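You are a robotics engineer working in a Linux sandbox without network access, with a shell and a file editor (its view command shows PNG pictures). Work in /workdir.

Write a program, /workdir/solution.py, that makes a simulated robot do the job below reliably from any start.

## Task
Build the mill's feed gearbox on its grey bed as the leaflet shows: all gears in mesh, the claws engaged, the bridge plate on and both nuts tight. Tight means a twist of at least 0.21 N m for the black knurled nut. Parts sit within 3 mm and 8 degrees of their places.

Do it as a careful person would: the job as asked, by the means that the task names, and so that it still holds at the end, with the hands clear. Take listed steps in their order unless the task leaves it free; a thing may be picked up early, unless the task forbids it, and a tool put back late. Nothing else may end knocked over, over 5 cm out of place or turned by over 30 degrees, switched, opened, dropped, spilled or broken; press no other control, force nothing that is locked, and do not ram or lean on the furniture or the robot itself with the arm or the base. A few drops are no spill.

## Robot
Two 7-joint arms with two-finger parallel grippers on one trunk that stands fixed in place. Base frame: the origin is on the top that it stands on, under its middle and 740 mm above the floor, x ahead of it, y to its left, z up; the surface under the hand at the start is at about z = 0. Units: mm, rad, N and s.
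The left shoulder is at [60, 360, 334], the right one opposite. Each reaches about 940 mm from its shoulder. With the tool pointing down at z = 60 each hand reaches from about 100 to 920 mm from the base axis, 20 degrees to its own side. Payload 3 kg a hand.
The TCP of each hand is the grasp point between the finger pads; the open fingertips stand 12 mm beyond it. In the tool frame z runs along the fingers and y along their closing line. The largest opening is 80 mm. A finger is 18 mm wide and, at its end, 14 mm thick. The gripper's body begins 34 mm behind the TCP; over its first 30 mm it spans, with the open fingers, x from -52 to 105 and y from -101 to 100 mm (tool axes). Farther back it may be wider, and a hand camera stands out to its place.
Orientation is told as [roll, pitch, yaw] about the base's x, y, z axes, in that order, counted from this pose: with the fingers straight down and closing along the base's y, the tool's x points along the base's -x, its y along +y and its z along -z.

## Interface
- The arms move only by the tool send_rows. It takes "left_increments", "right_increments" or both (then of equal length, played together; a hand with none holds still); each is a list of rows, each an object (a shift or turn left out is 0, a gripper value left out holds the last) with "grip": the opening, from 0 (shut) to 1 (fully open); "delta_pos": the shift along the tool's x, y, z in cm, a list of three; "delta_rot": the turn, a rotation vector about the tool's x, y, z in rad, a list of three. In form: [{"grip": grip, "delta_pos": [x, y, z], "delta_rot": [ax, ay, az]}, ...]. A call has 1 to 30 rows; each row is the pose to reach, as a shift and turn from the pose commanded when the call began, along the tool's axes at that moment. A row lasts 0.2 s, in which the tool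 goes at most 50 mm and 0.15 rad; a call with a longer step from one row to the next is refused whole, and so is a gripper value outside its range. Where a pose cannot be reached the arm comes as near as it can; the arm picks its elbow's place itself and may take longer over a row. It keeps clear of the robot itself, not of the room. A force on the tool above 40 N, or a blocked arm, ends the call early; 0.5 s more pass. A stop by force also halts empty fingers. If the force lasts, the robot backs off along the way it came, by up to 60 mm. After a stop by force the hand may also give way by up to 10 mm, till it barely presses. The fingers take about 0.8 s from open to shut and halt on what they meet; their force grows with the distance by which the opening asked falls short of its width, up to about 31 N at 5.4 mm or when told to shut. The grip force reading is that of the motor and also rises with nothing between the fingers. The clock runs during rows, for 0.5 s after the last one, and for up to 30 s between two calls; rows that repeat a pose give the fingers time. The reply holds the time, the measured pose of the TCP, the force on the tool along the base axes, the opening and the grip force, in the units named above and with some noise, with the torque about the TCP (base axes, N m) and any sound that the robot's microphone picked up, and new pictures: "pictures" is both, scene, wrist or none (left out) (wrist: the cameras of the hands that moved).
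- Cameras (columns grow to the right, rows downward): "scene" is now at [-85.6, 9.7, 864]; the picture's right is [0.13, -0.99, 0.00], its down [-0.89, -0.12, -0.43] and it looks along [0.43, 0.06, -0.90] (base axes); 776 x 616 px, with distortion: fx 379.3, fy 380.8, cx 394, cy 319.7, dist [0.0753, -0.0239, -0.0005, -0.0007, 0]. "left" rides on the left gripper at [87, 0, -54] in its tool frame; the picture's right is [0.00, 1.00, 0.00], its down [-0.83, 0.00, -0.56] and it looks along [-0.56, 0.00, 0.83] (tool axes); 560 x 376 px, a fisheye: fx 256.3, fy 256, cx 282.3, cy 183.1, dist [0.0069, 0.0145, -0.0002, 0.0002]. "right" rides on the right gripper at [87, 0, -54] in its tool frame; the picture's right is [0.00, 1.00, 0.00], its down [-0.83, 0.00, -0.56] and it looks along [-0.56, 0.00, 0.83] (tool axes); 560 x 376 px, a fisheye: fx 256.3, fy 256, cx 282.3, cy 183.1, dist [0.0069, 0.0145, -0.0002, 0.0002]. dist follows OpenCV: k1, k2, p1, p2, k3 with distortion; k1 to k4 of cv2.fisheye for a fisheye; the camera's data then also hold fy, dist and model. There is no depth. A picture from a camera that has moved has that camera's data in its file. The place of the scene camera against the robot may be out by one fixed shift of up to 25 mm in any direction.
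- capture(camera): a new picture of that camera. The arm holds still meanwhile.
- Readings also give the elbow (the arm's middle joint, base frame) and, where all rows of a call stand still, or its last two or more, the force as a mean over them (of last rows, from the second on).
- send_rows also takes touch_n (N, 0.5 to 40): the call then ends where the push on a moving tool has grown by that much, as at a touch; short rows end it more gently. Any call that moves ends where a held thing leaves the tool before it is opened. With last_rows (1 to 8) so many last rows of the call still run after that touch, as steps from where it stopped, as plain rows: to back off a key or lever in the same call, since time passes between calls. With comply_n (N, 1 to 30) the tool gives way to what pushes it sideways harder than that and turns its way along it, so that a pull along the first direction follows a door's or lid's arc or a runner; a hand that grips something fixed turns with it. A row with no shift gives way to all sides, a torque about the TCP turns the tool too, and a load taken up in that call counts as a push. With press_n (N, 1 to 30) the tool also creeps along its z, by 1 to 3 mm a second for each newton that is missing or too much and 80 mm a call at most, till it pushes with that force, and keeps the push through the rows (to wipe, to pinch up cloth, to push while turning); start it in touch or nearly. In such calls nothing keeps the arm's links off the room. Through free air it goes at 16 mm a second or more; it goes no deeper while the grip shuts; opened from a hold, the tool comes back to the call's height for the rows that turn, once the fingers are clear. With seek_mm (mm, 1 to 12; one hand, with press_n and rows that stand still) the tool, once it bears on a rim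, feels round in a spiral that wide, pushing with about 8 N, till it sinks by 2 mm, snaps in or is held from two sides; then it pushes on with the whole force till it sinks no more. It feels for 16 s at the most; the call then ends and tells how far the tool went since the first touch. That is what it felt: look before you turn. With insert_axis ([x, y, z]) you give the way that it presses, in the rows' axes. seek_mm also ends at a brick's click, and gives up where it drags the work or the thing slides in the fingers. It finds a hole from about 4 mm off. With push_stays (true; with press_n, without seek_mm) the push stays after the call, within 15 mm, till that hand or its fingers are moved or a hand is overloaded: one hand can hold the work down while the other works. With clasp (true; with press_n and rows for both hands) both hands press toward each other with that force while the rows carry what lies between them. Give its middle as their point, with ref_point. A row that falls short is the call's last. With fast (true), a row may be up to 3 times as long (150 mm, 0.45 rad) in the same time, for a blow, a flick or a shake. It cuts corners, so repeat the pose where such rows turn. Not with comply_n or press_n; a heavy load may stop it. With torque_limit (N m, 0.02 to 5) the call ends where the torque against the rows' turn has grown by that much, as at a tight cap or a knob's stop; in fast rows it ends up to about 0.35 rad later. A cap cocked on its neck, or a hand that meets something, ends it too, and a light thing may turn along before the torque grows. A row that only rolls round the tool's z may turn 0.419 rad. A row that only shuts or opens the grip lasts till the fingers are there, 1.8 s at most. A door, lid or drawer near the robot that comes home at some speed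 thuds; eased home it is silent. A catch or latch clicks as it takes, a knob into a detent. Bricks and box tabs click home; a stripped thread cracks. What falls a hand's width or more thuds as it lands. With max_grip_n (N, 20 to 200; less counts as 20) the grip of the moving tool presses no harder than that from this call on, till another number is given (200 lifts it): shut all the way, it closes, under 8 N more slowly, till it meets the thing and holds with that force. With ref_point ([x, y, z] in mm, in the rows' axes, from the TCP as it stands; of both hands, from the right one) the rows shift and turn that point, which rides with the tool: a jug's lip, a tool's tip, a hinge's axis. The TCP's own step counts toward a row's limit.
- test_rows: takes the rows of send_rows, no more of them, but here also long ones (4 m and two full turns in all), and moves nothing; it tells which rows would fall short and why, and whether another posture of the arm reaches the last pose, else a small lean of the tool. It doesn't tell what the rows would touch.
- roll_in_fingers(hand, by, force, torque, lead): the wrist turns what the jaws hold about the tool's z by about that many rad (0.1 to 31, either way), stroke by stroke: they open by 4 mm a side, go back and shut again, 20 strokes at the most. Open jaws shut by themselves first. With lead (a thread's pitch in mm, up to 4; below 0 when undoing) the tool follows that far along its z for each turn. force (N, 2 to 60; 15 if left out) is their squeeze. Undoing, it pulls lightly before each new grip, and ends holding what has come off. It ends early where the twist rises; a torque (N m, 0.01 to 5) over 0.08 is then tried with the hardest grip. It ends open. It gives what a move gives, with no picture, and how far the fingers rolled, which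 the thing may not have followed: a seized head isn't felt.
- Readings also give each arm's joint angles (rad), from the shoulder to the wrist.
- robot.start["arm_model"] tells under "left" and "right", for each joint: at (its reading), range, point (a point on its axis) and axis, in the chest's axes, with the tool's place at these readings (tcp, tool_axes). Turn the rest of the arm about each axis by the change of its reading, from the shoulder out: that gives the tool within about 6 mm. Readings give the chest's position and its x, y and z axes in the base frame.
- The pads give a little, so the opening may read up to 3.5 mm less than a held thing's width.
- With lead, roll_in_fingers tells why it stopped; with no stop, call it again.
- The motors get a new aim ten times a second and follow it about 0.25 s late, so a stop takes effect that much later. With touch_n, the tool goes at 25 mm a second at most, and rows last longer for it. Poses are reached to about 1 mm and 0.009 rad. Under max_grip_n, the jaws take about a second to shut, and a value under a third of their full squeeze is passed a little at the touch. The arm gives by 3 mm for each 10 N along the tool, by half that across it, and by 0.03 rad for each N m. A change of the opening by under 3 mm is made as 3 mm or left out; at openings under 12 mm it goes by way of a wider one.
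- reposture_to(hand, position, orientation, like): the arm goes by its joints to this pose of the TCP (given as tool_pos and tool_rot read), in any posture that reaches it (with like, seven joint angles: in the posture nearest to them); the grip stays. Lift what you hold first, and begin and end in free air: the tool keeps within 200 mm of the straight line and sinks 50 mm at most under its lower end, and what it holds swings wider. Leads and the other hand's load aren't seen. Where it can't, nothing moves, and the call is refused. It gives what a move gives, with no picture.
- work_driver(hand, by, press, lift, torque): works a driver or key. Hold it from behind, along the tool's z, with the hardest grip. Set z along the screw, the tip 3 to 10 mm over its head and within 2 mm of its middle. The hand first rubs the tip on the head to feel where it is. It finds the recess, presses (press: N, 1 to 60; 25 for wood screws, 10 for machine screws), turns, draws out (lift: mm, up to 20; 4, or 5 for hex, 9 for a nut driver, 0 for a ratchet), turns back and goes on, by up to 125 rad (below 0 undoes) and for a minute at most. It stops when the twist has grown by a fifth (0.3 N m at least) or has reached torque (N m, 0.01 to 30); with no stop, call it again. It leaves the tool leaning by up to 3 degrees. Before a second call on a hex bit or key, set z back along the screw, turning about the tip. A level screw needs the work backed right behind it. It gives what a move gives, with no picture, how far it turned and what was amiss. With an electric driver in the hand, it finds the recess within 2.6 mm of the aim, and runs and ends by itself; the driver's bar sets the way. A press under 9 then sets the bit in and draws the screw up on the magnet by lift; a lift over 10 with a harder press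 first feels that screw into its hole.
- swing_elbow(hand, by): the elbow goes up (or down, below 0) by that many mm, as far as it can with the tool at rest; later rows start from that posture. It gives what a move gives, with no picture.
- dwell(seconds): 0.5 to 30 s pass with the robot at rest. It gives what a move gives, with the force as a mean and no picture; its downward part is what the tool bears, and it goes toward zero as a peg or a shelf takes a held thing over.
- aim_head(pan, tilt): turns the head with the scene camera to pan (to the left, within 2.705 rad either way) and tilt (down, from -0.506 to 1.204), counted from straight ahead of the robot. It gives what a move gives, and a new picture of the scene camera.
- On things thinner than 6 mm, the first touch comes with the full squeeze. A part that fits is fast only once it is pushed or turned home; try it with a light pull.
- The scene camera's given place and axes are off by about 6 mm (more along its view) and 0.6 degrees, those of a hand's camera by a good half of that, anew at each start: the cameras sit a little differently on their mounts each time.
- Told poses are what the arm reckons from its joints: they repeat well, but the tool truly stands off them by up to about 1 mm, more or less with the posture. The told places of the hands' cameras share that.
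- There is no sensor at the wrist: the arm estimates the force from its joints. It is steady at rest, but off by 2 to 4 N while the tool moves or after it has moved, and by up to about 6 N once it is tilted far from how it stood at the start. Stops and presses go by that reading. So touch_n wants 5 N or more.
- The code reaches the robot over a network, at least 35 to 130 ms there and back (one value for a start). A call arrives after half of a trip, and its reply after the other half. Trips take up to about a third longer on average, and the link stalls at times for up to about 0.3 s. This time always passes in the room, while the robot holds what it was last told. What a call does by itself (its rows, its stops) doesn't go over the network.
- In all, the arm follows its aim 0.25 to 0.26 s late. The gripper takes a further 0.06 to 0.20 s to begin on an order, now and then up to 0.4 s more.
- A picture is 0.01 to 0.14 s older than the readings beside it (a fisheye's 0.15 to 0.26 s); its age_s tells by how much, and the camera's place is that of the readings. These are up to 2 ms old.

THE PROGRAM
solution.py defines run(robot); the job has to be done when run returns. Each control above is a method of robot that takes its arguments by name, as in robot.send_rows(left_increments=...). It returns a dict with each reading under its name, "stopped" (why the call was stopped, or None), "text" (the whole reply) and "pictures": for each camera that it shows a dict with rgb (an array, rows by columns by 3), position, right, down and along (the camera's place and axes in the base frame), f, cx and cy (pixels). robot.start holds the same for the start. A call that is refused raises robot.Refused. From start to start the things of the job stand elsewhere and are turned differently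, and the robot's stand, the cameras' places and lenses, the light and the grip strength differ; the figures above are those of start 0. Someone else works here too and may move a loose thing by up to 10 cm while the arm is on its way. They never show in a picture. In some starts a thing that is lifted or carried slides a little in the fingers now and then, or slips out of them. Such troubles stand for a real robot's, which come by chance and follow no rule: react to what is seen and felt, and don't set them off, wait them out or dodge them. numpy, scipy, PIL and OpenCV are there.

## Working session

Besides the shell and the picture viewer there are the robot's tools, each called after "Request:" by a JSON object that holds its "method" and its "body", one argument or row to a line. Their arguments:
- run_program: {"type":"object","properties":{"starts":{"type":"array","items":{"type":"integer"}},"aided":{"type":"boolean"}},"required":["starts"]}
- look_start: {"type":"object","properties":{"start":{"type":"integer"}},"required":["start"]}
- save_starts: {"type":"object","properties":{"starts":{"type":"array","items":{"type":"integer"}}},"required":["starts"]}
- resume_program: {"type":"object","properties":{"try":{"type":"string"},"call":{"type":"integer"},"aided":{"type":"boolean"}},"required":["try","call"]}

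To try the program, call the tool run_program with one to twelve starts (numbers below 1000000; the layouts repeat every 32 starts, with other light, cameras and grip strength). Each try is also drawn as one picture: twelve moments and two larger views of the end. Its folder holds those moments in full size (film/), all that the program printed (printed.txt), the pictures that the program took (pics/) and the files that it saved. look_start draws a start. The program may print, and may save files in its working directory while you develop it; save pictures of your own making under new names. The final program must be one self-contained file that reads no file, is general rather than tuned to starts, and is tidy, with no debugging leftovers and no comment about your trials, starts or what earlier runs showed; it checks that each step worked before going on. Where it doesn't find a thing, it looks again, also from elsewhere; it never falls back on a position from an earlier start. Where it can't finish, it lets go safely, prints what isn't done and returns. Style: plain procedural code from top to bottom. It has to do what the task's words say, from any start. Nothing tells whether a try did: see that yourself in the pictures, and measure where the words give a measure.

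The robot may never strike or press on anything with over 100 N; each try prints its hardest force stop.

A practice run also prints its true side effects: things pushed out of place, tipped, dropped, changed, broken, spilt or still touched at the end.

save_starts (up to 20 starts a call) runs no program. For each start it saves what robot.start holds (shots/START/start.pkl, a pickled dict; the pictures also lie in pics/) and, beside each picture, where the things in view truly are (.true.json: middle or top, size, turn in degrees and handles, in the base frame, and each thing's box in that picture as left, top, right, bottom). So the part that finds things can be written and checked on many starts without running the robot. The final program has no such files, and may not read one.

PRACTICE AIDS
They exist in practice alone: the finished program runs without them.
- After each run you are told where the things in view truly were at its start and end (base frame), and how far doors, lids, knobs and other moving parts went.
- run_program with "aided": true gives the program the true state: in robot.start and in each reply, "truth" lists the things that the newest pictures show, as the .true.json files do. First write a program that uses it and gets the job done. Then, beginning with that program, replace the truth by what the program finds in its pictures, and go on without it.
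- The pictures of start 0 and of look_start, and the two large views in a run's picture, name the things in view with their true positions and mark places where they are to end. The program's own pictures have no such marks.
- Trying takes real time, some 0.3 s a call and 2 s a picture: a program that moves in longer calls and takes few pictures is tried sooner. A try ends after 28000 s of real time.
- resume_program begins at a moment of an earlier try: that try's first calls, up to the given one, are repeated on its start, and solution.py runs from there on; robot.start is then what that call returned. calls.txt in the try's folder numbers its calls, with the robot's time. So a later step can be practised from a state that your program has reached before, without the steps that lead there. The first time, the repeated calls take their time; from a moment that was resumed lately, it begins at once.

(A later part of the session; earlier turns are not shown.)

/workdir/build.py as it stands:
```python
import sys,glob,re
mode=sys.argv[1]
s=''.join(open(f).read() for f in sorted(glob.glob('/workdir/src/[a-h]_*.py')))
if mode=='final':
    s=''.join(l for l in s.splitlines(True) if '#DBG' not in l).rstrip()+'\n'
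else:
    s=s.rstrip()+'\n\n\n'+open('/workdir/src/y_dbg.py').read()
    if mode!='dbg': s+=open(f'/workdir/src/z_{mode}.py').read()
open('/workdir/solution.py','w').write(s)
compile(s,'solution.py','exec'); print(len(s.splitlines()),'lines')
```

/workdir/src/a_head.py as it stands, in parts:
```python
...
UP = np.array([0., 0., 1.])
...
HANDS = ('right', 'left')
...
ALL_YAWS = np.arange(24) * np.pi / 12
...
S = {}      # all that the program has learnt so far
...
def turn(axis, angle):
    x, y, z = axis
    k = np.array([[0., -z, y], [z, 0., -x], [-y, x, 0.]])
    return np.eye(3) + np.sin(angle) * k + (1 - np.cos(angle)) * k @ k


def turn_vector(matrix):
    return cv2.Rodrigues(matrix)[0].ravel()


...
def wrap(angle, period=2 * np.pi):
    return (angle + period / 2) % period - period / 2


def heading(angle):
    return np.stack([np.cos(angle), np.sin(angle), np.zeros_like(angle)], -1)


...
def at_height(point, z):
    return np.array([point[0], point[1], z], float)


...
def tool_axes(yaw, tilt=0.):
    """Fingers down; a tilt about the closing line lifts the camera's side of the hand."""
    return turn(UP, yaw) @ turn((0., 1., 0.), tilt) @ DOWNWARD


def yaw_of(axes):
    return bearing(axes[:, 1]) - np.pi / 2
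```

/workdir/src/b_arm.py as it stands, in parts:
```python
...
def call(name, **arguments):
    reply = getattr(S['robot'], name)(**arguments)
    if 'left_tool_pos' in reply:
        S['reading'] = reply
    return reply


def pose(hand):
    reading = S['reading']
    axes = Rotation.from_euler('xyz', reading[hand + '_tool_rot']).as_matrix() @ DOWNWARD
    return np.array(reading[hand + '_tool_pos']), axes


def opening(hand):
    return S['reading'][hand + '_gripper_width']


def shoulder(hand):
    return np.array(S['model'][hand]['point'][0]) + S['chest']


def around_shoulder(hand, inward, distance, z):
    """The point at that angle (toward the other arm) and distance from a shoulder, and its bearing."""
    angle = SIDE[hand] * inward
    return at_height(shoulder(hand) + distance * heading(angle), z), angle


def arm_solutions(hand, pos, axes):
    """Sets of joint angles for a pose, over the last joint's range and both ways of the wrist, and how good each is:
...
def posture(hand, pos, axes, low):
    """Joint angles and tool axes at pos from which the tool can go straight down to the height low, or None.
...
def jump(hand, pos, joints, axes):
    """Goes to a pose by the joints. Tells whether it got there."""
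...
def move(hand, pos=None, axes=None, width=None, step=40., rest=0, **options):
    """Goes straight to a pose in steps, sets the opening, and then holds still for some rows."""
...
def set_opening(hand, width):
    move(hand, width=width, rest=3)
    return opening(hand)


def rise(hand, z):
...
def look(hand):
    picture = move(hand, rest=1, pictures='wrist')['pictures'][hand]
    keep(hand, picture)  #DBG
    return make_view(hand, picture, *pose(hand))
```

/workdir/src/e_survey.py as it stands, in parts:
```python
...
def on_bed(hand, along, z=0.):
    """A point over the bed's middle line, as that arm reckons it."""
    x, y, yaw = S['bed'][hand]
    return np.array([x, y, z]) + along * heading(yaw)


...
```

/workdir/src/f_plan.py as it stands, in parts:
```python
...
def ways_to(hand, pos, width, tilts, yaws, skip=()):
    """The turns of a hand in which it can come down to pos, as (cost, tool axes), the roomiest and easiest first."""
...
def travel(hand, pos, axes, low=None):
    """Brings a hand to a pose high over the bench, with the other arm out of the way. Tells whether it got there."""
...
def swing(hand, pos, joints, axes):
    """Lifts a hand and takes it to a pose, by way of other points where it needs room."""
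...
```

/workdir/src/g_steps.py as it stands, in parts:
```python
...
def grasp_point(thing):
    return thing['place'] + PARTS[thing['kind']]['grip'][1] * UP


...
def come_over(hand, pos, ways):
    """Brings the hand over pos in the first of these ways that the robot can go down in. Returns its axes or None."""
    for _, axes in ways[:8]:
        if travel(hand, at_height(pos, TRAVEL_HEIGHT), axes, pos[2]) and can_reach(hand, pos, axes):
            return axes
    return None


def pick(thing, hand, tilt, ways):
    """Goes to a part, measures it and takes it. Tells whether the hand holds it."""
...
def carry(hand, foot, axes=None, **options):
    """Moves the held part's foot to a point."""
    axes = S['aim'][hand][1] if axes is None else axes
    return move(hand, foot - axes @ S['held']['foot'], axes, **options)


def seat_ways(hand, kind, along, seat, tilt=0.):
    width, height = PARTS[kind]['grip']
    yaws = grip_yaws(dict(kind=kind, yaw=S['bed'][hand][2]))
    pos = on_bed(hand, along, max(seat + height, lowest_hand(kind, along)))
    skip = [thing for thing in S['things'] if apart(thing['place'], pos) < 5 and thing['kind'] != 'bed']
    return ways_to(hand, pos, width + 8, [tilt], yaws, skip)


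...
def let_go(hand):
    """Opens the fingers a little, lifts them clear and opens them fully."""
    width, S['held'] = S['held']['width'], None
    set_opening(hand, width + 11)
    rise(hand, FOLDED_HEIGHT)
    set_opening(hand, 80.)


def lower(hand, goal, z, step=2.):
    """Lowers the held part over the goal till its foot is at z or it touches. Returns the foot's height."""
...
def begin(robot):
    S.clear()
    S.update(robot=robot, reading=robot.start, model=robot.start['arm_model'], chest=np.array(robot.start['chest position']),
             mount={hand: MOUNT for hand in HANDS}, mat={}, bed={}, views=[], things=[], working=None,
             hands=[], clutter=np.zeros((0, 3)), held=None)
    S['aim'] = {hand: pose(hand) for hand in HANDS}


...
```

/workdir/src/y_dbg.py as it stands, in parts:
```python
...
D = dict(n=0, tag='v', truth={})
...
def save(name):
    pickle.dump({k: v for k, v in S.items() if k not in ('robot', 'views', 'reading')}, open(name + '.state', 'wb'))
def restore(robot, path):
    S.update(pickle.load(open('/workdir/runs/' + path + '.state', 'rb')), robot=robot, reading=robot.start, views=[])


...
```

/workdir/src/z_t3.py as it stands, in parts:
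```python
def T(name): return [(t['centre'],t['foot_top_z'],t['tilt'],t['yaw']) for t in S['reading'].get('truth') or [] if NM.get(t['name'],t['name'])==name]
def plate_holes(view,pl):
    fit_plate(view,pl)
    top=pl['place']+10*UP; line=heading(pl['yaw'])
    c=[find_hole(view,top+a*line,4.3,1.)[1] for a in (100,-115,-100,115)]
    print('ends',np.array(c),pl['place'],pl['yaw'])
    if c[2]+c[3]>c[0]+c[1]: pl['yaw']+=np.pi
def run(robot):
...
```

```bash
cd /workdir; tail -1 runs/021_start33/calls.txt; python3 - <<'E'
s=open('src/z_t3.py').read().split('def run')[0]
s+='''def run(robot):
    restore(robot,'021_start33/pil')
    for h in HANDS: S['aim'][h]=pose(h)
    pl=[t for t in S['things'] if t['kind']=='plate'][0]
    h='right'
    ax=tool_axes(pl['yaw']-np.pi)
    print(travel(h,at_height(pl['place'],195),ax,13))
    D['tag']='plate'; plate_holes(look(h),pl)
    ax=turn(UP,wrap(pl['yaw']-yaw_of(ax),np.pi))@ax
    g=pl['place']-heading(pl['yaw'])*7.5
    move(h,at_height(g,100),ax,44,rest=3); look(h); move(h,at_height(g,40))
    print(move(h,at_height(g,13.5),step=4,touch_n=9)['stopped'],set_opening(h,0))
    pos,axes=pose(h)
    S['held']=dict(thing=pl,hand=h,foot=axes.T@(pl['place']-pos)*(1,0,1),width=opening(h),tilt=0.)
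    ax=tool_axes(S['bed'][h][2]+np.pi*round((yaw_of(ax)-pl['yaw'])/np.pi))
    rise(h,150); look(h)
    goal=on_bed(h,0.,92)
    carry(h,at_height(goal,136),ax); carry(h,goal,ax); look(h); print(T('plate'),pose(h)[0],yaw_of(pose(h)[1]))
    lower(h,goal,66.,1.); look(h); print(T('plate'))
    let_go(h); look(h); print(T('plate'))
    pl.update(place=on_bed(h,-7.5,68),yaw=S['bed'][h][2],loose=False)
    nut=[t for t in S['things'] if t['kind']=='nut'][0]
    ways=ways_to(h,grasp_point(nut),44,[0.],ALL_YAWS,[nut])
    print(pick(nut,h,0.,ways))
    ax=come_over(h,on_bed(h,100,92),seat_ways(h,'nut',100.,78.))
    goal=on_bed(h,100,92); carry(h,goal,ax); look(h); lower(h,goal,70,1.); look(h); print(T('nut'),S['reading'][h+'_joint angles'])
    save('nut')
'''
open('src/z_t3.py','w').write(s)
E
python3 build.py t3
```

```text
140 219.6 s send_rows
1076 lines
```

Request:
{"method": "resume_program", "body": {
  "try": "021_start33",
  "call": 140,
  "aided": true
}}

```text
start 33: the program ran to its end; ended at 273 s after 35 calls; force stops 0; side effects: fg nut1 is still touched; picture: runs/022_start33/film.png
truly, at the start (base frame, mm): steel axle middle [168.0, 245.0, 44.0], turned -91.0 degrees; flanged bush middle [425.0, 330.0, 24.0], turned -86.0 degrees; steel axle middle [168.0, 205.0, 44.0], turned -91.0 degrees; flanged bush middle [184.0, -18.0, 24.0], turned 21.0 degrees; steel axle middle [167.0, 165.0, 44.0], turned -91.0 degrees; flanged bush middle [359.0, 268.0, 24.0], turned -124.0 degrees; black gear middle [455.0, 34.0, 21.0], turned -45.0 degrees; steel gear middle [404.0, -373.0, 12.0], turned 1.0 degrees; brass gear middle [110.0, -229.0, 12.0], turned -170.0 degrees; short spacer middle [220.0, -228.0, 12.0], turned -126.0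 degrees; cream gear middle [473.0, -262.0, 9.0], turned -100.0 degrees; blue pillar middle [434.0, -51.0, 24.0], turned 43.0 degrees; blue pillar middle [253.0, 154.0, 24.0], turned 173.0 degrees; bridge plate middle [354.0, -166.0, 5.0], turned -85.0 degrees; black knurled nut middle [179.0, 65.0, 9.0], turned 70.0 degrees; black knurled nut middle [453.0, 154.0, 9.0], turned -61.0 degrees
truly, at the end (base frame, mm): steel axle middle [168.0, 245.0, 44.0], turned -91.0 degrees; flanged bush middle [425.0, 330.0, 24.0], turned -86.0 degrees; steel axle middle [168.0, 205.0, 44.0], turned -91.0 degrees; flanged bush middle [184.0, -18.0, 24.0], turned 21.0 degrees; steel axle middle [167.0, 165.0, 44.0], turned -91.0 degrees; flanged bush middle [359.0, 268.0, 24.0], turned -124.0 degrees; black gear middle [455.0, 34.0, 21.0], turned -45.0 degrees; steel gear middle [404.0, -373.0, 12.0], turned 1.0 degrees; brass gear middle [110.0, -229.0, 12.0], turned -170.0 degrees; short spacer middle [220.0, -228.0, 12.0], turned -126.0 degrees; cream gear middle [473.0, -262.0, 9.0], turned -100.0 degrees; blue pillar middle [267.0, -157.0, 44.0], turned 38.0 degrees; bridge plate middle [267.0, -50.0, 73.0], turned -90.0 degrees; black knurled nut middle [179.0, 65.0, 9.0], turned 70.0 degrees; black knurled nut middle [267.0, 57.0, 93.0], turned -1.0 degrees; axle stand middle [168.0, 205.0, 10.0], turned -91.0 degrees
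True
   plate holes [ 381.89 -106.55   10.    386.5  -159.05   10.    391.11 -211.45   10.  ] [1.02, 0.92, 0.85]
ends [1.15 0.75 0.   0.  ] [ 386.5  -159.02    0.  ] 1.6584555361594329
None 29.8
[([267.0, -50.0, 93.0], [88.0, 99.0], 0, -90.0)] [267.3 -50.4 105.9] -1.574001999999333
   down [-0.4   0.01 71.51] stopped in row 23  [0.7, -0.7, 0.1]
[([267.0, -50.0, 73.0], [68.0, 78.0], 0, -90.0)]
[([267.0, -50.0, 73.0], [68.0, 78.0], 0, -90.0)]
   fit nut [452.3  153.62   0.  ] moved [ 0.3 -0.2  0. ] score 0.73 truth 0.8
   grip nut right width 29.6 [-0.2   0.18 -0.1 ]
True
   down [-0.52 -0.47 85.  ] stopped in row 8 ( [0.4, 0.2, 0.8]
[([179.0, 65.0, 9.0], [0.0, 17.0], 0, 70.0), ([267.0, 57.0, 93.0], [85.0, 102.0], 0, -1.0)] [0.36, 0.29, 0.689, 2.498, -0.429, 0.456, -0.157]
```

```bash
cd /workdir; tail -1 runs/022_start33/calls.txt; python3 - <<'E'
s=open('src/z_t3.py').read().split('def run')[0]
s+='''def run(robot):
    restore(robot,'022_start33/nut')
    for h in HANDS: S['aim'][h]=pose(h)
    h='right'; S['held']=None
    for by in (6.3,12.6,12.6,12.6,12.6):
        r=call('roll_in_fingers',hand=h,by=by,lead=1.25,torque=.4)
        S['aim'][h]=pose(h)
        print({k:v for k,v in r.items() if 'left' not in k and 'right' not in k and k not in('text','truth','pictures','chest axes','chest position','head pan, tilt')},pose(h)[0],opening(h),yaw_of(pose(h)[1]))
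        if by<7: print(r['text'][-500:])
        look(h); print([t for t in T('nut') if t[0][2]>50])
'''
open('src/z_t3.py','w').write(s)
E
python3 build.py t3
```

```text
175 272.9 s send_rows
1059 lines
```

Request:
{"method": "resume_program", "body": {
  "try": "022_start33",
  "call": 175,
  "aided": true
}}

```text
start 33: the program ran to its end; ended at 290 s after 10 calls; force stops 0; side effects: none; picture: runs/023_start33/film.png
truly, at the start (base frame, mm): steel axle middle [168.0, 245.0, 44.0], turned -91.0 degrees; flanged bush middle [425.0, 330.0, 24.0], turned -86.0 degrees; steel axle middle [168.0, 205.0, 44.0], turned -91.0 degrees; flanged bush middle [184.0, -18.0, 24.0], turned 21.0 degrees; steel axle middle [167.0, 165.0, 44.0], turned -91.0 degrees; flanged bush middle [359.0, 268.0, 24.0], turned -124.0 degrees; black gear middle [455.0, 34.0, 21.0], turned -45.0 degrees; steel gear middle [404.0, -373.0, 12.0], turned 1.0 degrees; brass gear middle [110.0, -229.0, 12.0], turned -170.0 degrees; short spacer middle [220.0, -228.0, 12.0], turned -126.0 degrees; cream gear middle [473.0, -262.0, 9.0], turned -100.0 degrees; blue pillar middle [434.0, -51.0, 24.0], turned 43.0 degrees; blue pillar middle [253.0, 154.0, 24.0], turned 173.0 degrees; bridge plate middle [354.0, -166.0, 5.0], turned -85.0 degrees; black knurled nut middle [179.0, 65.0, 9.0], turned 70.0 degrees; black knurled nut middle [453.0, 154.0, 9.0], turned -61.0 degrees
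truly, at the end (base frame, mm): steel axle middle [168.0, 245.0, 44.0], turned -91.0 degrees; flanged bush middle [425.0, 330.0, 24.0], turned -86.0 degrees; steel axle middle [168.0, 205.0, 44.0], turned -91.0 degrees; flanged bush middle [184.0, -18.0, 24.0], turned 21.0 degrees; steel axle middle [167.0, 165.0, 44.0], turned -91.0 degrees; flanged bush middle [359.0, 268.0, 24.0], turned -124.0 degrees; black gear middle [455.0, 34.0, 21.0], turned -45.0 degrees; steel gear middle [404.0, -373.0, 12.0], turned 1.0 degrees; brass gear middle [110.0, -229.0, 12.0], turned -170.0 degrees; short spacer middle [220.0, -228.0, 12.0], turned -126.0 degrees; cream gear middle [473.0, -262.0, 9.0], turned -100.0 degrees; blue pillar middle [267.0, -157.0, 44.0], turned 38.0 degrees; bridge plate middle [266.0, -49.0, 73.0], turned -90.0 degrees; black knurled nut middle [179.0, 65.0, 9.0], turned 70.0 degrees; black knurled nut middle [441.0, 177.0, 15.0], turned 30.0 degrees; axle stand middle [168.0, 205.0, 10.0], turned -91.0 degrees
{'stopped': 'the jaws are shut, and hold nothing', 't': 276.1, 'fingers rolled': 0.0, 'strokes': 0} [267.4  57.2  98.4] 0.0 1.5669959999973333
tool_rot: [0.002, 0.002, 1.567]
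right_wrist_force: [0.8, -0.2, 0.0]
right_mean force: [0.78, -0.16, 0.08]
right_torque: [0.02, 0.3, -0.05]
right_gripper_width: 0.0
right_grasp_force: 22.0
right_joint angles: [0.361, 0.295, 0.686, 2.494, -0.429, 0.456, -0.15]
right_elbow: [183.9, -257.1, 617.8]
chest position: [0.1, 0.0, 334.1]
chest axes: [[1.0, 0.0, 0.0], [0.0, 1.0, 0.0], [0.0, 0.0, 1.0]]
head pan, tilt: [-0.115, 1.119]
fingers rolled: 0.0
strokes: 0
stopped: the jaws are shut, and hold nothing
[]
{'stopped': 'the jaws are shut, and hold nothing', 't': 279.3, 'fingers rolled': 0.0, 'strokes': 0} [267.4  57.2  98.4] 0.0 1.5669959999973333
[]
{'stopped': 'the jaws are shut, and hold nothing', 't': 282.4, 'fingers rolled': 0.0, 'strokes': 0} [267.4  57.2  98.4] 0.0 1.5669959999973333
[]
{'stopped': 'the jaws are shut, and hold nothing', 't': 285.4, 'fingers rolled': 0.0, 'strokes': 0} [267.4  57.2  98.4] 0.0 1.5669959999973333
[]
{'stopped': 'the jaws are shut, and hold nothing', 't': 288.5, 'fingers rolled': 0.0, 'strokes': 0} [267.4  57.2  98.4] 0.0 1.5669959999973333
[]
```

View /workdir/runs/023_start33/film.png

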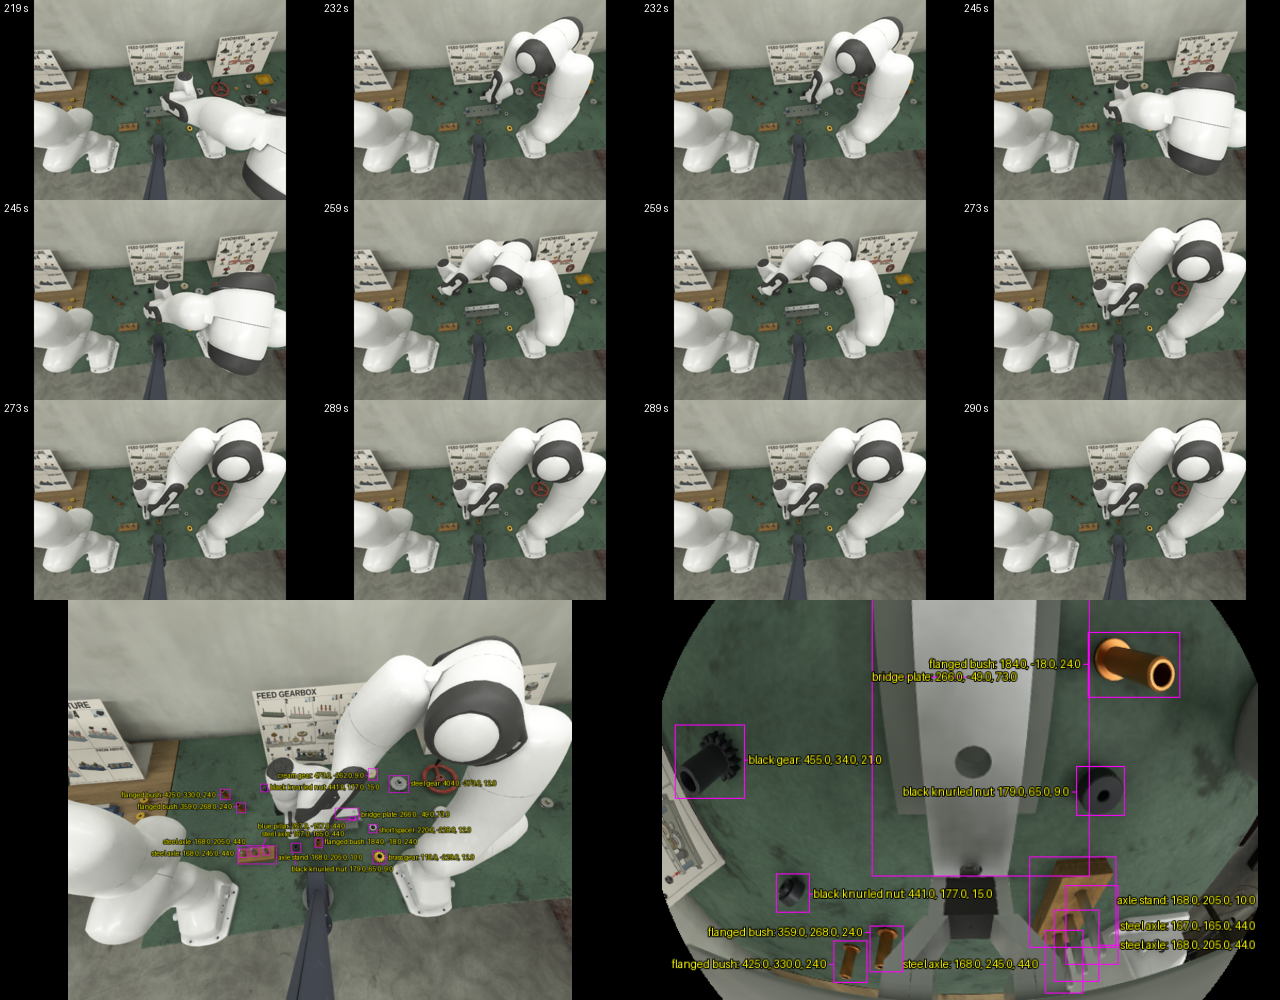

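```bash
cd /workdir; ls runs/023_start33 runs/023_start33/film runs/022_start33; tail -14 runs/023_start33/calls.txt; head -c 1500 runs/023_start33/printed.txt
```

```text
runs/022_start33:
calls.txt
film
film.png
nut.state
pics
printed.txt
solution.py
v000_plate.pkl
v001_plate.pkl
v002_plate.pkl
v003_plate.pkl
v004_plate.pkl
v005_plate.pkl
v006_high_nut.pkl
v007_low_nut.pkl
v008_low_nut.pkl
v009_low_nut.pkl

runs/023_start33:
calls.txt
film
film.png
pics
printed.txt
solution.py
v000_v.pkl
v001_v.pkl
v002_v.pkl
v003_v.pkl
v004_v.pkl

runs/023_start33/film:
00_219s.png
01_232s.png
02_232s.png
03_245s.png
04_245s.png
05_259s.png
06_259s.png
07_273s.png
08_273s.png
09_289s.png
10_289s.png
11_290s.png
172 269.2 s send_rows
173 270.2 s send_rows
174 273.1 s send_rows
175 274.1 s send_rows
176 276.1 s roll_in_fingers
177 277.1 s send_rows
178 279.3 s roll_in_fingers
179 280.2 s send_rows
180 282.4 s roll_in_fingers
181 283.3 s send_rows
182 285.4 s roll_in_fingers
183 286.4 s send_rows
184 288.5 s roll_in_fingers
185 289.5 s send_rows
{'stopped': 'the jaws are shut, and hold nothing', 't': 276.1, 'fingers rolled': 0.0, 'strokes': 0} [267.4  57.2  98.4] 0.0 1.5669959999973333
tool_rot: [0.002, 0.002, 1.567]
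right_wrist_force: [0.8, -0.2, 0.0]
right_mean force: [0.78, -0.16, 0.08]
right_torque: [0.02, 0.3, -0.05]
right_gripper_width: 0.0
right_grasp_force: 22.0
right_joint angles: [0.361, 0.295, 0.686, 2.494, -0.429, 0.456, -0.15]
right_elbow: [183.9, -257.1, 617.8]
chest position: [0.1, 0.0, 334.1]
chest axes: [[1.0, 0.0, 0.0], [0.0, 1.0, 0.0], [0.0, 0.0, 1.0]]
head pan, tilt: [-0.115, 1.119]
fingers rolled: 0.0
strokes: 0
stopped: the jaws are shut, and hold nothing
[]
{'stopped': 'the jaws are shut, and hold nothing', 't': 279.3, 'fingers rolled': 0.0, 'strokes': 0} [267.4  57.2  98.4] 0.0 1.5669959999973333
[]
{'stopped': 'the jaws are shut, and hold nothing', 't': 282.4, 'fingers rolled': 0.0, 'strokes': 0} [267.4  57.2  98.4] 0.0 1.5669959999973333
[]
{'stopped': 'the jaws are shut, and hold nothing', 't': 285.4, 'fingers rolled': 0.0, 'strokes': 0} [267.4  57.2  98.4] 0.0 1.5669959999973333
[]
{'stopped': 'the jaws are shut, and hold nothing', 't': 288.5, 'fingers rolled': 0.0, 'strokes': 0} [267.4  57.2  98.4] 0.0 1.5669959999973333
[]
```

```bash
cd /workdir; python3 - <<'E'
s=open('src/z_t3.py').read().split('def run')[0]
s+='''def run(robot):
    restore(robot,'022_start33/nut')
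    for h in HANDS: S['aim'][h]=pose(h)
    h='right'; S['held']=None
    def show(tag):
        look(h); print(tag,[t for t in T('nut') if t[0][2]>50],pose(h)[0],opening(h),S['reading'][h+'_wrist_force'],S['reading'][h+'_torque'][2],S['reading'][h+'_joint angles'][6])
    show('start')
    for k in range(2):
        r=move(h,axes=turn(UP,-1.)@S['aim'][h][1],press_n=4); show('turn')
    for by in (6.3,12.6,12.6,12.6):
        r=call('roll_in_fingers',hand=h,by=by,lead=1.25,torque=.4)
        S['aim'][h]=pose(h)
        print({k:v for k,v in r.items() if 'left' not in k and 'right' not in k and k not in('text','truth','pictures','chest axes','chest position','head pan, tilt')})
        show('roll')
'''
open('src/z_t3.py','w').write(s)
E
python3 build.py t3
```

```text
1063 lines
```

Request:
{"method": "resume_program", "body": {
  "try": "022_start33",
  "call": 175,
  "aided": true
}}

```text
start 33: the program ran to its end; ended at 293 s after 13 calls; force stops 1, the hardest at 40 N; side effects: none; picture: runs/024_start33/film.png
truly, at the start (base frame, mm): steel axle middle [168.0, 245.0, 44.0], turned -91.0 degrees; flanged bush middle [425.0, 330.0, 24.0], turned -86.0 degrees; steel axle middle [168.0, 205.0, 44.0], turned -91.0 degrees; flanged bush middle [184.0, -18.0, 24.0], turned 21.0 degrees; steel axle middle [167.0, 165.0, 44.0], turned -91.0 degrees; flanged bush middle [359.0, 268.0, 24.0], turned -124.0 degrees; black gear middle [455.0, 34.0, 21.0], turned -45.0 degrees; steel gear middle [404.0, -373.0, 12.0], turned 1.0 degrees; brass gear middle [110.0, -229.0, 12.0], turned -170.0 degrees; short spacer middle [220.0, -228.0, 12.0], turned -126.0 degrees; cream gear middle [473.0, -262.0, 9.0], turned -100.0 degrees;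 blue pillar middle [434.0, -51.0, 24.0], turned 43.0 degrees; blue pillar middle [253.0, 154.0, 24.0], turned 173.0 degrees; bridge plate middle [354.0, -166.0, 5.0], turned -85.0 degrees; black knurled nut middle [179.0, 65.0, 9.0], turned 70.0 degrees; black knurled nut middle [453.0, 154.0, 9.0], turned -61.0 degrees
truly, at the end (base frame, mm): steel axle middle [168.0, 245.0, 44.0], turned -91.0 degrees; flanged bush middle [425.0, 330.0, 24.0], turned -86.0 degrees; steel axle middle [168.0, 205.0, 44.0], turned -91.0 degrees; flanged bush middle [184.0, -18.0, 24.0], turned 21.0 degrees; steel axle middle [167.0, 165.0, 44.0], turned -91.0 degrees; flanged bush middle [359.0, 268.0, 24.0], turned -124.0 degrees; black gear middle [455.0, 34.0, 21.0], turned -45.0 degrees; steel gear middle [404.0, -373.0, 12.0], turned 1.0 degrees; brass gear middle [110.0, -229.0, 12.0], turned -170.0 degrees; short spacer middle [220.0, -228.0, 12.0], turned -126.0 degrees; cream gear middle [473.0, -262.0, 9.0], turned -100.0 degrees; blue pillar middle [267.0, 58.0, 44.0], turned 73.0 degrees; blue pillar middle [267.0, -157.0, 44.0], turned 38.0 degrees; bridge plate middle [266.0, -49.0, 73.0], turned -90.0 degrees; black knurled nut middle [179.0, 65.0, 9.0], turned 70.0 degrees; black knurled nut middle [441.0, 177.0, 15.0], turned 30.0 degrees
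start [] [267.4  57.2  98.4] 0.0 [0.8, -0.1, 0.1] -0.04 -0.15
turn [] [267.2  57.3  98.4] 0.0 [-0.1, 0.8, 0.9] -0.22 0.169
turn [] [267.1  57.   98.4] 0.0 [-0.4, -1.9, 6.5] 0.05 1.082
{'stopped': 'the jaws are shut, and hold nothing', 't': 283.1, 'stops so far': '1, the hardest at 40 N', 'fingers rolled': 0.0, 'strokes': 0}
roll [] [267.1  57.   98.4] 0.0 [0.5, -0.7, -0.1] 0.06 1.077
{'stopped': 'the jaws are shut, and hold nothing', 't': 286.2, 'stops so far': '1, the hardest at 40 N', 'fingers rolled': 0.0, 'strokes': 0}
roll [] [267.1  57.   98.4] 0.0 [0.5, -0.7, -0.2] 0.06 1.077
{'stopped': 'the jaws are shut, and hold nothing', 't': 289.3, 'stops so far': '1, the hardest at 40 N', 'fingers rolled': 0.0, 'strokes': 0}
roll [] [267.1  57.   98.4] 0.0 [0.6, -0.7, 0.0] 0.05 1.077
{'stopped': 'the jaws are shut, and hold nothing', 't': 292.4, 'stops so far': '1, the hardest at 40 N', 'fingers rolled': 0.0, 'strokes': 0}
roll [] [267.1  57.   98.4] 0.0 [0.6, -0.7, -0.1] 0.07 1.077
```

```bash
cd /workdir; sed -n 156,175p runs/022_start33/calls.txt | tr '\n' ';'; echo;  sed -n 156,175p runs/023_start33/calls.txt | tr '\n' ';'; python3 - <<'E'
s=open('src/z_t3.py').read()
s=s.replace("    show('start')\n","""    nut=[t for t in S['things'] if t['kind']=='nut'][1]
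    set_opening(h,80)
    print(pick(nut,h,0.,ways_to(h,grasp_point(nut),44,[0.],ALL_YAWS,[nut])))
    ax=come_over(h,on_bed(h,100,92),seat_ways(h,'nut',100.,78.))
    goal=on_bed(h,100,92); carry(h,goal,ax); lower(h,goal,70,1.); S['held']=None; save('nut')
    show('start')
""").replace("for k in range(2):","for k in range(0):")
open('src/z_t3.py','w').write(s)
E
python3 build.py t3
```

```text
156 247.4 s send_rows;157 248.4 s send_rows;158 250.4 s send_rows;159 251.4 s send_rows;160 252.4 s send_rows;161 255.3 s reposture_to;162 255.3 s test_rows;163 256.3 s send_rows;164 257.8 s send_rows;165 258.8 s send_rows;166 260.2 s send_rows;167 261.7 s send_rows;168 263.3 s send_rows;169 264.9 s send_rows;170 267.3 s reposture_to;171 267.4 s test_rows;172 268.6 s send_rows;173 269.6 s send_rows;174 271.9 s send_rows;175 272.9 s send_rows;
156 248.5 s send_rows;157 249.5 s send_rows;158 251.5 s send_rows;159 252.5 s send_rows;160 253.5 s send_rows;161 256.4 s reposture_to;162 256.4 s test_rows;163 257.4 s send_rows;164 258.9 s send_rows;165 259.9 s send_rows;166 261.3 s send_rows;167 262.8 s send_rows;168 264.4 s send_rows;169 265.6 s send_rows;170 267.9 s reposture_to;171 268.0 s test_rows;172 269.2 s send_rows;173 270.2 s send_rows;174 273.1 s send_rows;175 274.1 s send_rows;1068 lines
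```

Request:
{"method": "resume_program", "body": {
  "try": "022_start33",
  "call": 160,
  "aided": true
}}

```text
start 33: the program ran to its end; ended at 451 s after 27 calls; force stops 0; side effects: none; picture: runs/025_start33/film.png
truly, at the start (base frame, mm): steel axle middle [168.0, 245.0, 44.0], turned -91.0 degrees; flanged bush middle [425.0, 330.0, 24.0], turned -86.0 degrees; steel axle middle [168.0, 205.0, 44.0], turned -91.0 degrees; flanged bush middle [184.0, -18.0, 24.0], turned 21.0 degrees; steel axle middle [167.0, 165.0, 44.0], turned -91.0 degrees; flanged bush middle [359.0, 268.0, 24.0], turned -124.0 degrees; black gear middle [455.0, 34.0, 21.0], turned -45.0 degrees; steel gear middle [404.0, -373.0, 12.0], turned 1.0 degrees; brass gear middle [110.0, -229.0, 12.0], turned -170.0 degrees; short spacer middle [220.0, -228.0, 12.0], turned -126.0 degrees; cream gear middle [473.0, -262.0, 9.0], turned -100.0 degrees; blue pillar middle [434.0, -51.0, 24.0], turned 43.0 degrees; blue pillar middle [253.0, 154.0, 24.0], turned 173.0 degrees; bridge plate middle [354.0, -166.0, 5.0], turned -85.0 degrees; black knurled nut middle [179.0, 65.0, 9.0], turned 70.0 degrees; black knurled nut middle [453.0, 154.0, 9.0], turned -61.0 degrees
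truly, at the end (base frame, mm): steel axle middle [168.0, 245.0, 44.0], turned -91.0 degrees; flanged bush middle [425.0, 330.0, 24.0], turned -86.0 degrees; steel axle middle [168.0, 205.0, 44.0], turned -91.0 degrees; flanged bush middle [184.0, -18.0, 24.0], turned 21.0 degrees; steel axle middle [167.0, 165.0, 44.0], turned -91.0 degrees; flanged bush middle [359.0, 268.0, 24.0], turned -124.0 degrees; black gear middle [455.0, 34.0, 21.0], turned -45.0 degrees; steel gear middle [404.0, -373.0, 12.0], turned 1.0 degrees; brass gear middle [110.0, -229.0, 12.0], turned -170.0 degrees; short spacer middle [220.0, -228.0, 12.0], turned -126.0 degrees; cream gear middle [473.0, -262.0, 9.0], turned -100.0 degrees; blue pillar middle [267.0, 58.0, 44.0], turned 73.0 degrees; blue pillar middle [267.0, -157.0, 44.0], turned 38.0 degrees; bridge plate middle [266.0, -49.0, 72.0], turned -90.0 degrees; black knurled nut middle [267.0, 58.0, 86.0], turned 173.0 degrees; black knurled nut middle [453.0, 154.0, 9.0], turned -61.0 degrees
   fit nut [178.4   65.12   0.  ] moved [-1.6  1.3  0. ] score 0.70 truth 0.6
   grip nut right width 29.2 [ 0.4  -0.52 -0.4 ]
True
   down [-0.34  0.   85.5 ] stopped in row 10  [-0.7, 0.9, 0.9]
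start [([267.0, 58.0, 93.0], [85.0, 102.0], 0, -164.0)] [267.1  58.1  99.6] 28.8 [-0.6, 0.9, 0.7] -0.02 -0.105
{'stopped': None, 't': 306.8, 'fingers rolled': 6.301, 'strokes': 4}
roll [([267.0, 57.0, 92.0], [84.0, 101.0], 0, -166.0)] [267.2  57.9  98.5] 44.8 [-0.2, 1.3, -0.2] -0.05 -0.143
{'stopped': None, 't': 358.2, 'fingers rolled': 12.601, 'strokes': 6}
roll [([267.0, 57.0, 90.0], [81.0, 98.0], 0, -168.0)] [266.9  56.8  96.1] 44.8 [-0.5, 0.7, 1.0] -0.29 -0.15
{'stopped': None, 't': 410.3, 'fingers rolled': 12.601, 'strokes': 6}
roll [([267.0, 58.0, 87.0], [79.0, 96.0], 0, -171.0)] [267.1  57.9  92.4] 44.8 [0.4, 1.9, -0.5] -0.14 -0.108
{'stopped': 'the twist at the wrist rose to the torque asked for', 't': 450.4, 'fingers rolled': 7.034, 'strokes': 5}
roll [([267.0, 58.0, 86.0], [77.0, 94.0], 0, 173.0)] [267.6  57.9  90.4] 44.8 [0.4, 0.0, 0.3] -0.04 0.654
```

```bash
cd /workdir; tail -3 runs/025_start33/calls.txt; python3 - <<'E'
s=open('src/z_t3.py').read().split('def run')[0]
s+='''def run(robot):
    restore(robot,'025_start33/nut')
    for h in HANDS: S['aim'][h]=pose(h)
    h='right'; S['held']=None
    def show(tag):
        look(h); print(tag,[t[3] for t in T('nut') if t[0][2]>50],'yaw %.1f'%np.degrees(yaw_of(pose(h)[1])),opening(h),S['reading'][h+'_torque'][2],S['reading'][h+'_grasp_force'],S['reading'].get('sound'))
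    show('start')
    for k in range(2):
        move(h,axes=turn(UP,-.03)@S['aim'][h][1],rest=2); show('free')
    set_opening(h,0); show('shut')
    for k in range(14):
        move(h,axes=turn(UP,-.02)@S['aim'][h][1],rest=2); show('turn')
        if abs(S['reading'][h+'_torque'][2])>.8: break
'''
open('src/z_t3.py','w').write(s)
E
python3 build.py t3
```

```text
185 411.3 s send_rows
186 450.4 s roll_in_fingers
187 451.4 s send_rows
1062 lines
```

Request:
{"method": "resume_program", "body": {
  "try": "025_start33",
  "call": 187,
  "aided": true
}}

```text
start 33: the program ran to its end; ended at 523 s after 35 calls; force stops 0; side effects: fg nut0 is still touched; picture: runs/026_start33/film.png
truly, at the start (base frame, mm): steel axle middle [168.0, 245.0, 44.0], turned -91.0 degrees; flanged bush middle [425.0, 330.0, 24.0], turned -86.0 degrees; steel axle middle [168.0, 205.0, 44.0], turned -91.0 degrees; flanged bush middle [184.0, -18.0, 24.0], turned 21.0 degrees; steel axle middle [167.0, 165.0, 44.0], turned -91.0 degrees; flanged bush middle [359.0, 268.0, 24.0], turned -124.0 degrees; black gear middle [455.0, 34.0, 21.0], turned -45.0 degrees; steel gear middle [404.0, -373.0, 12.0], turned 1.0 degrees; brass gear middle [110.0, -229.0, 12.0], turned -170.0 degrees; short spacer middle [220.0, -228.0, 12.0], turned -126.0 degrees; cream gear middle [473.0, -262.0, 9.0], turned -100.0 degrees; blue pillar middle [434.0, -51.0, 24.0], turned 43.0 degrees; blue pillar middle [253.0, 154.0, 24.0], turned 173.0 degrees; bridge plate middle [354.0, -166.0, 5.0], turned -85.0 degrees; black knurled nut middle [179.0, 65.0, 9.0], turned 70.0 degrees; black knurled nut middle [453.0, 154.0, 9.0], turned -61.0 degrees
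truly, at the end (base frame, mm): steel axle middle [168.0, 245.0, 44.0], turned -91.0 degrees; flanged bush middle [425.0, 330.0, 24.0], turned -86.0 degrees; steel axle middle [168.0, 205.0, 44.0], turned -91.0 degrees; flanged bush middle [184.0, -18.0, 24.0], turned 21.0 degrees; steel axle middle [167.0, 165.0, 44.0], turned -91.0 degrees; flanged bush middle [359.0, 268.0, 24.0], turned -124.0 degrees; black gear middle [455.0, 34.0, 21.0], turned -45.0 degrees; steel gear middle [404.0, -373.0, 12.0], turned 1.0 degrees; brass gear middle [110.0, -229.0, 12.0], turned -170.0 degrees; short spacer middle [220.0, -228.0, 12.0], turned -126.0 degrees; cream gear middle [473.0, -262.0, 9.0], turned -100.0 degrees; blue pillar middle [267.0, 58.0, 44.0], turned 73.0 degrees; blue pillar middle [267.0, -157.0, 44.0], turned 38.0 degrees; bridge plate middle [266.0, -49.0, 72.0], turned -90.0 degrees; black knurled nut middle [267.0, 58.0, 86.0], turned 167.0 degrees; black knurled nut middle [453.0, 154.0, 9.0], turned -61.0 degrees
start [169.0] yaw 65.4 44.8 -0.2 0.0 None
free [169.0] yaw 64.0 44.8 -0.17 0.0 None
free [169.0] yaw 62.2 44.8 -0.11 0.0 None
shut [169.0] yaw 62.4 28.8 -0.05 27.8 None
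turn [169.0] yaw 61.2 28.8 0.0 27.6 None
turn [168.0] yaw 60.1 28.8 0.1 28.1 None
turn [168.0] yaw 58.9 29.0 0.07 28.1 None
turn [168.0] yaw 57.7 29.2 0.06 28.2 None
turn [168.0] yaw 56.5 29.2 -0.01 27.8 None
turn [167.0] yaw 55.4 29.2 0.11 28.3 None
turn [167.0] yaw 54.1 29.2 0.0 27.8 None
turn [167.0] yaw 53.0 29.4 0.15 28.4 None
turn [167.0] yaw 51.9 29.4 0.13 28.3 None
turn [167.0] yaw 50.8 29.6 0.08 27.7 None
turn [167.0] yaw 49.4 29.6 0.01 28.3 None
turn [167.0] yaw 48.6 29.6 -0.03 27.3 None
turn [167.0] yaw 47.3 29.6 0.14 28.2 None
turn [167.0] yaw 45.9 29.6 -0.15 27.8 None
```

```bash
cd /workdir; python3 - <<'E'
s=open('src/z_t3.py').read().split('def run')[0]
s+='''def run(robot):
    restore(robot,'025_start33/nut')
    for h in HANDS: S['aim'][h]=pose(h)
    h='right'; S['held']=None
    def show(tag):
        look(h); print(tag,[t[3] for t in T('nut') if t[0][2]>50],'yaw %.1f'%np.degrees(yaw_of(pose(h)[1])),pose(h)[0])
    show('start')
    for tq in (.07,.15,.25,.35,.45,.45,.55,.55):
        r=call('roll_in_fingers',hand=h,by=12.6 if tq<.1 else 3.,lead=1.25,torque=tq)
        S['aim'][h]=pose(h)
        print(tq,r['stopped'],r['fingers rolled'],r['strokes'],r.get('sound'),end=' | ')
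        show('')
'''
open('src/z_t3.py','w').write(s)
E
python3 build.py t3
```

```text
1061 lines
```

Request:
{"method": "resume_program", "body": {
  "try": "025_start33",
  "call": 185,
  "aided": true
}}

```text
start 33: the program ran to its end; ended at 604 s after 17 calls; force stops 0; side effects: none; picture: runs/027_start33/film.png
truly, at the start (base frame, mm): steel axle middle [168.0, 245.0, 44.0], turned -91.0 degrees; flanged bush middle [425.0, 330.0, 24.0], turned -86.0 degrees; steel axle middle [168.0, 205.0, 44.0], turned -91.0 degrees; flanged bush middle [184.0, -18.0, 24.0], turned 21.0 degrees; steel axle middle [167.0, 165.0, 44.0], turned -91.0 degrees; flanged bush middle [359.0, 268.0, 24.0], turned -124.0 degrees; black gear middle [455.0, 34.0, 21.0], turned -45.0 degrees; steel gear middle [404.0, -373.0, 12.0], turned 1.0 degrees; brass gear middle [110.0, -229.0, 12.0], turned -170.0 degrees; short spacer middle [220.0, -228.0, 12.0], turned -126.0 degrees; cream gear middle [473.0, -262.0, 9.0], turned -100.0 degrees; blue pillar middle [434.0, -51.0, 24.0], turned 43.0 degrees; blue pillar middle [253.0, 154.0, 24.0], turned 173.0 degrees; bridge plate middle [354.0, -166.0, 5.0], turned -85.0 degrees; black knurled nut middle [179.0, 65.0, 9.0], turned 70.0 degrees; black knurled nut middle [453.0, 154.0, 9.0], turned -61.0 degrees
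truly, at the end (base frame, mm): steel axle middle [168.0, 245.0, 44.0], turned -91.0 degrees; flanged bush middle [425.0, 330.0, 24.0], turned -86.0 degrees; steel axle middle [168.0, 205.0, 44.0], turned -91.0 degrees; flanged bush middle [184.0, -18.0, 24.0], turned 21.0 degrees; steel axle middle [167.0, 165.0, 44.0], turned -91.0 degrees; flanged bush middle [359.0, 268.0, 24.0], turned -124.0 degrees; black gear middle [455.0, 34.0, 21.0], turned -45.0 degrees; steel gear middle [404.0, -373.0, 12.0], turned 1.0 degrees; brass gear middle [110.0, -229.0, 12.0], turned -170.0 degrees; short spacer middle [220.0, -228.0, 12.0], turned -126.0 degrees; cream gear middle [473.0, -262.0, 9.0], turned -100.0 degrees; blue pillar middle [267.0, 58.0, 44.0], turned 73.0 degrees; blue pillar middle [267.0, -157.0, 44.0], turned 38.0 degrees; bridge plate middle [266.0, -49.0, 72.0], turned -90.0 degrees; black knurled nut middle [267.0, 58.0, 86.0], turned 160.0 degrees; black knurled nut middle [453.0, 154.0, 9.0], turned -61.0 degrees
start [-171.0] yaw 83.8 [267.2  57.7  92.5]
0.07 the twist at the wrist rose to the torque asked for 6.213 9 None |  [-173.0] yaw -217.8 [267.3  57.3  90.7]
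0.15 the twist at the wrist rose to the torque asked for 0.017 2 None |  [-175.0] yaw -220.0 [267.4  57.3  90.5]
0.25 the twist at the wrist rose to the torque asked for 0.035 2 None |  [178.0] yaw -229.4 [267.3  57.4  90.2]
0.35 None 3.002 2 None |  [161.0] yaw -41.2 [270.8  54.3  90.8]
0.45 None 3.002 3 None |  [161.0] yaw -33.2 [268.3  56.8  93.8]
0.45 None 3.002 3 None |  [160.0] yaw -25.2 [266.7  57.7  94.7]
0.55 None 3.002 3 None |  [160.0] yaw -16.7 [267.3  57.3  95.9]
0.55 None 3.002 2 None |  [160.0] yaw -68.7 [267.3  58.2  95.9]
```

```bash
cd /workdir
cat > src/z_t4.py <<'E'
import re
def probe(h,pos,axes):
    start,sa=S['aim'][h]
    row=dict(delta_pos=(sa.T@(pos-start)/10).tolist(),delta_rot=turn_vector(sa.T@axes).tolist())
    t=call('test_rows',**{h+'_increments':[row]})['text']
    m=re.search(r'row 1: (.*?); short by ([\d.]+) mm',t)
    return (float(m.group(2)),m.group(1)[:28]) if m else (0,t[:20])
def lean_axes(direction,tilt):
    # wrist displaced toward 'direction'
    return tool_axes(direction,-tilt) if False else tool_axes(direction,tilt)
def stage(h,pos,axes):
    j,m=arm_solutions(h,pos,axes); m[np.abs(j[:,4])>1.5]=-1e3
    if m.max()<0: return False
    if pose(h)[0][2]<180: move(h,at_height(S['aim'][h][0],220))
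    top=at_height(pos,max(pos[2],220))
    return jump(h,top,j[m.argmax()],axes)
def run(robot):
    begin(robot); f=open('log.txt','w')
    def P(*a): print(*a,file=f,flush=True)
    P(tool_axes(0,.5)[:,2])
    for park in ((-1.4,450.),(-1.4,650.),(-2.6,600.)):
        spot,yaw=around_shoulder('right',*park,380.)
        try: P('park',park,swing('right',spot,*posture('right',spot,tool_axes(yaw),380.)),S['reading']['right_joint angles'])
        except Exception as e: P('park fail',e); continue
        c=at_height(shoulder('right'),0)
        for tilt in (0.,.3,.55,.75):
          for yaw in ([np.pi/2,-np.pi/2,0] if tilt==0 else [np.pi/2, .9]):
            ax=tool_axes(yaw,tilt) if tilt==0 else [a for a in (tool_axes(yaw,tilt),tool_axes(yaw+np.pi,tilt)) if a[1,2]<0][0]
            if not stage('left',np.array([260.,-60,220]),ax): P('no stage',tilt,yaw); continue
            out=[]
            for ang in (20,45,70,90):
              for z in (30.,100.,195.):
                a=np.radians(ang); start,sa=S['aim']['left']
                p1=c+300*heading(a)+z*UP; p2=c+60*heading(a)+z*UP
                rows=[dict(delta_pos=(sa.T@(p-start)/10).tolist()) for p in (p1,p2)]
                t=call('test_rows',left_increments=rows)['text']
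                m=re.search(r'row (\d): (.*?); short by ([\d.]+) mm',t)
                out.append(f"{ang}/{z:.0f}:"+(f"{60+float(m.group(3)):.0f}{'!' if m.group(1)=='1' else ''}{'O' if 'other arm' in m.group(2) else 'B' if 'body' in m.group(2) else 'J' if 'joint' in m.group(2) else '?'}" if m else 'ok'))
            P('far tilt',tilt,'yaw %.2f'%yaw_of(ax),*out)
    spot,yaw=around_shoulder('left',-1.4,450.,380.); swing('left',spot,*posture('left',spot,tool_axes(yaw),380.))
    c=at_height(shoulder('right'),0)
    for ang in (-20,20,50,70,90):
        a=np.radians(ang)
        for tilt in (.3,.55,.75,.95):
          for dy in (0,-.5):
            ax=[x for x in (tool_axes(a+dy,tilt),tool_axes(a+dy+np.pi,tilt)) if x[:,2]@heading(a)<0][0]
            if not stage('right',c+340*heading(min(a,.7))+220*UP,ax): P('no stage',ang,tilt,dy); continue
            out=[]
            for z in (30.,100.,195.):
                start,sa=S['aim']['right']
                p1=c+240*heading(a)+z*UP; p2=c+60*heading(a)+z*UP
                rows=[dict(delta_pos=(sa.T@(p-start)/10).tolist()) for p in (p1,p2)]
                t=call('test_rows',right_increments=rows)['text']
                m=re.search(r'row (\d): (.*?); short by ([\d.]+) mm',t)
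                out.append(f"{z:.0f}:"+(f"{60+float(m.group(3)):.0f}{'!' if m.group(1)=='1' else ''}{'O' if 'other arm' in m.group(2) else 'B' if 'body' in m.group(2) else m.group(2)[:9]}" if m else 'ok'))
            P('near',ang,tilt,dy,*out)
E
python3 build.py t4
```

```text
1098 lines
```

Request:
{"method": "run_program", "body": {
  "starts": [33],
  "aided": true
}}

```text
start 33: the program ran to its end; ended at 264 s after 515 calls; force stops 0; side effects: none; picture: runs/028_start33/film.png
truly, at the start (base frame, mm): steel axle middle [168.0, 245.0, 44.0], turned -91.0 degrees; flanged bush middle [425.0, 330.0, 24.0], turned -86.0 degrees; steel axle middle [168.0, 205.0, 44.0], turned -91.0 degrees; flanged bush middle [184.0, -18.0, 24.0], turned 21.0 degrees; steel axle middle [167.0, 165.0, 44.0], turned -91.0 degrees; flanged bush middle [359.0, 268.0, 24.0], turned -124.0 degrees; black gear middle [455.0, 34.0, 21.0], turned -45.0 degrees; steel gear middle [404.0, -373.0, 12.0], turned 1.0 degrees; brass gear middle [110.0, -229.0, 12.0], turned -170.0 degrees; short spacer middle [220.0, -228.0, 12.0], turned -126.0 degrees; cream gear middle [473.0, -262.0, 9.0], turned -100.0 degrees; blue pillar middle [434.0, -51.0, 24.0], turned 43.0 degrees; blue pillar middle [253.0, 154.0, 24.0], turned 173.0 degrees; bridge plate middle [354.0, -166.0, 5.0], turned -85.0 degrees; black knurled nut middle [179.0, 65.0, 9.0], turned 70.0 degrees; black knurled nut middle [453.0, 154.0, 9.0], turned -61.0 degrees
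truly, at the end (base frame, mm): steel axle middle [168.0, 245.0, 44.0], turned -91.0 degrees; flanged bush middle [425.0, 330.0, 24.0], turned -86.0 degrees; steel axle middle [168.0, 205.0, 44.0], turned -91.0 degrees; flanged bush middle [184.0, -18.0, 24.0], turned 21.0 degrees; steel axle middle [167.0, 165.0, 44.0], turned -91.0 degrees; flanged bush middle [359.0, 268.0, 24.0], turned -124.0 degrees; black gear middle [455.0, 34.0, 21.0], turned -45.0 degrees; steel gear middle [404.0, -373.0, 12.0], turned 1.0 degrees; brass gear middle [110.0, -229.0, 12.0], turned -170.0 degrees; short spacer middle [220.0, -228.0, 12.0], turned -126.0 degrees; cream gear middle [473.0, -262.0, 9.0], turned -100.0 degrees; blue pillar middle [434.0, -51.0, 24.0], turned 43.0 degrees; blue pillar middle [253.0, 154.0, 24.0], turned 173.0 degrees; bridge plate middle [354.0, -166.0, 5.0], turned -85.0 degrees; black knurled nut middle [179.0, 65.0, 9.0], turned 70.0 degrees; black knurled nut middle [453.0, 154.0, 9.0], turned -61.0 degrees
   jump right [ 320.15 -140.97  220.  ] [ 320.1 -140.8  220.5] None [ 2.29  0.02 -1.48  2.37 -0.16  1.5  -0.2 ] [1.489, 0.003, -0.684, 2.372, -0.178, 1.503, -0.185]
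```

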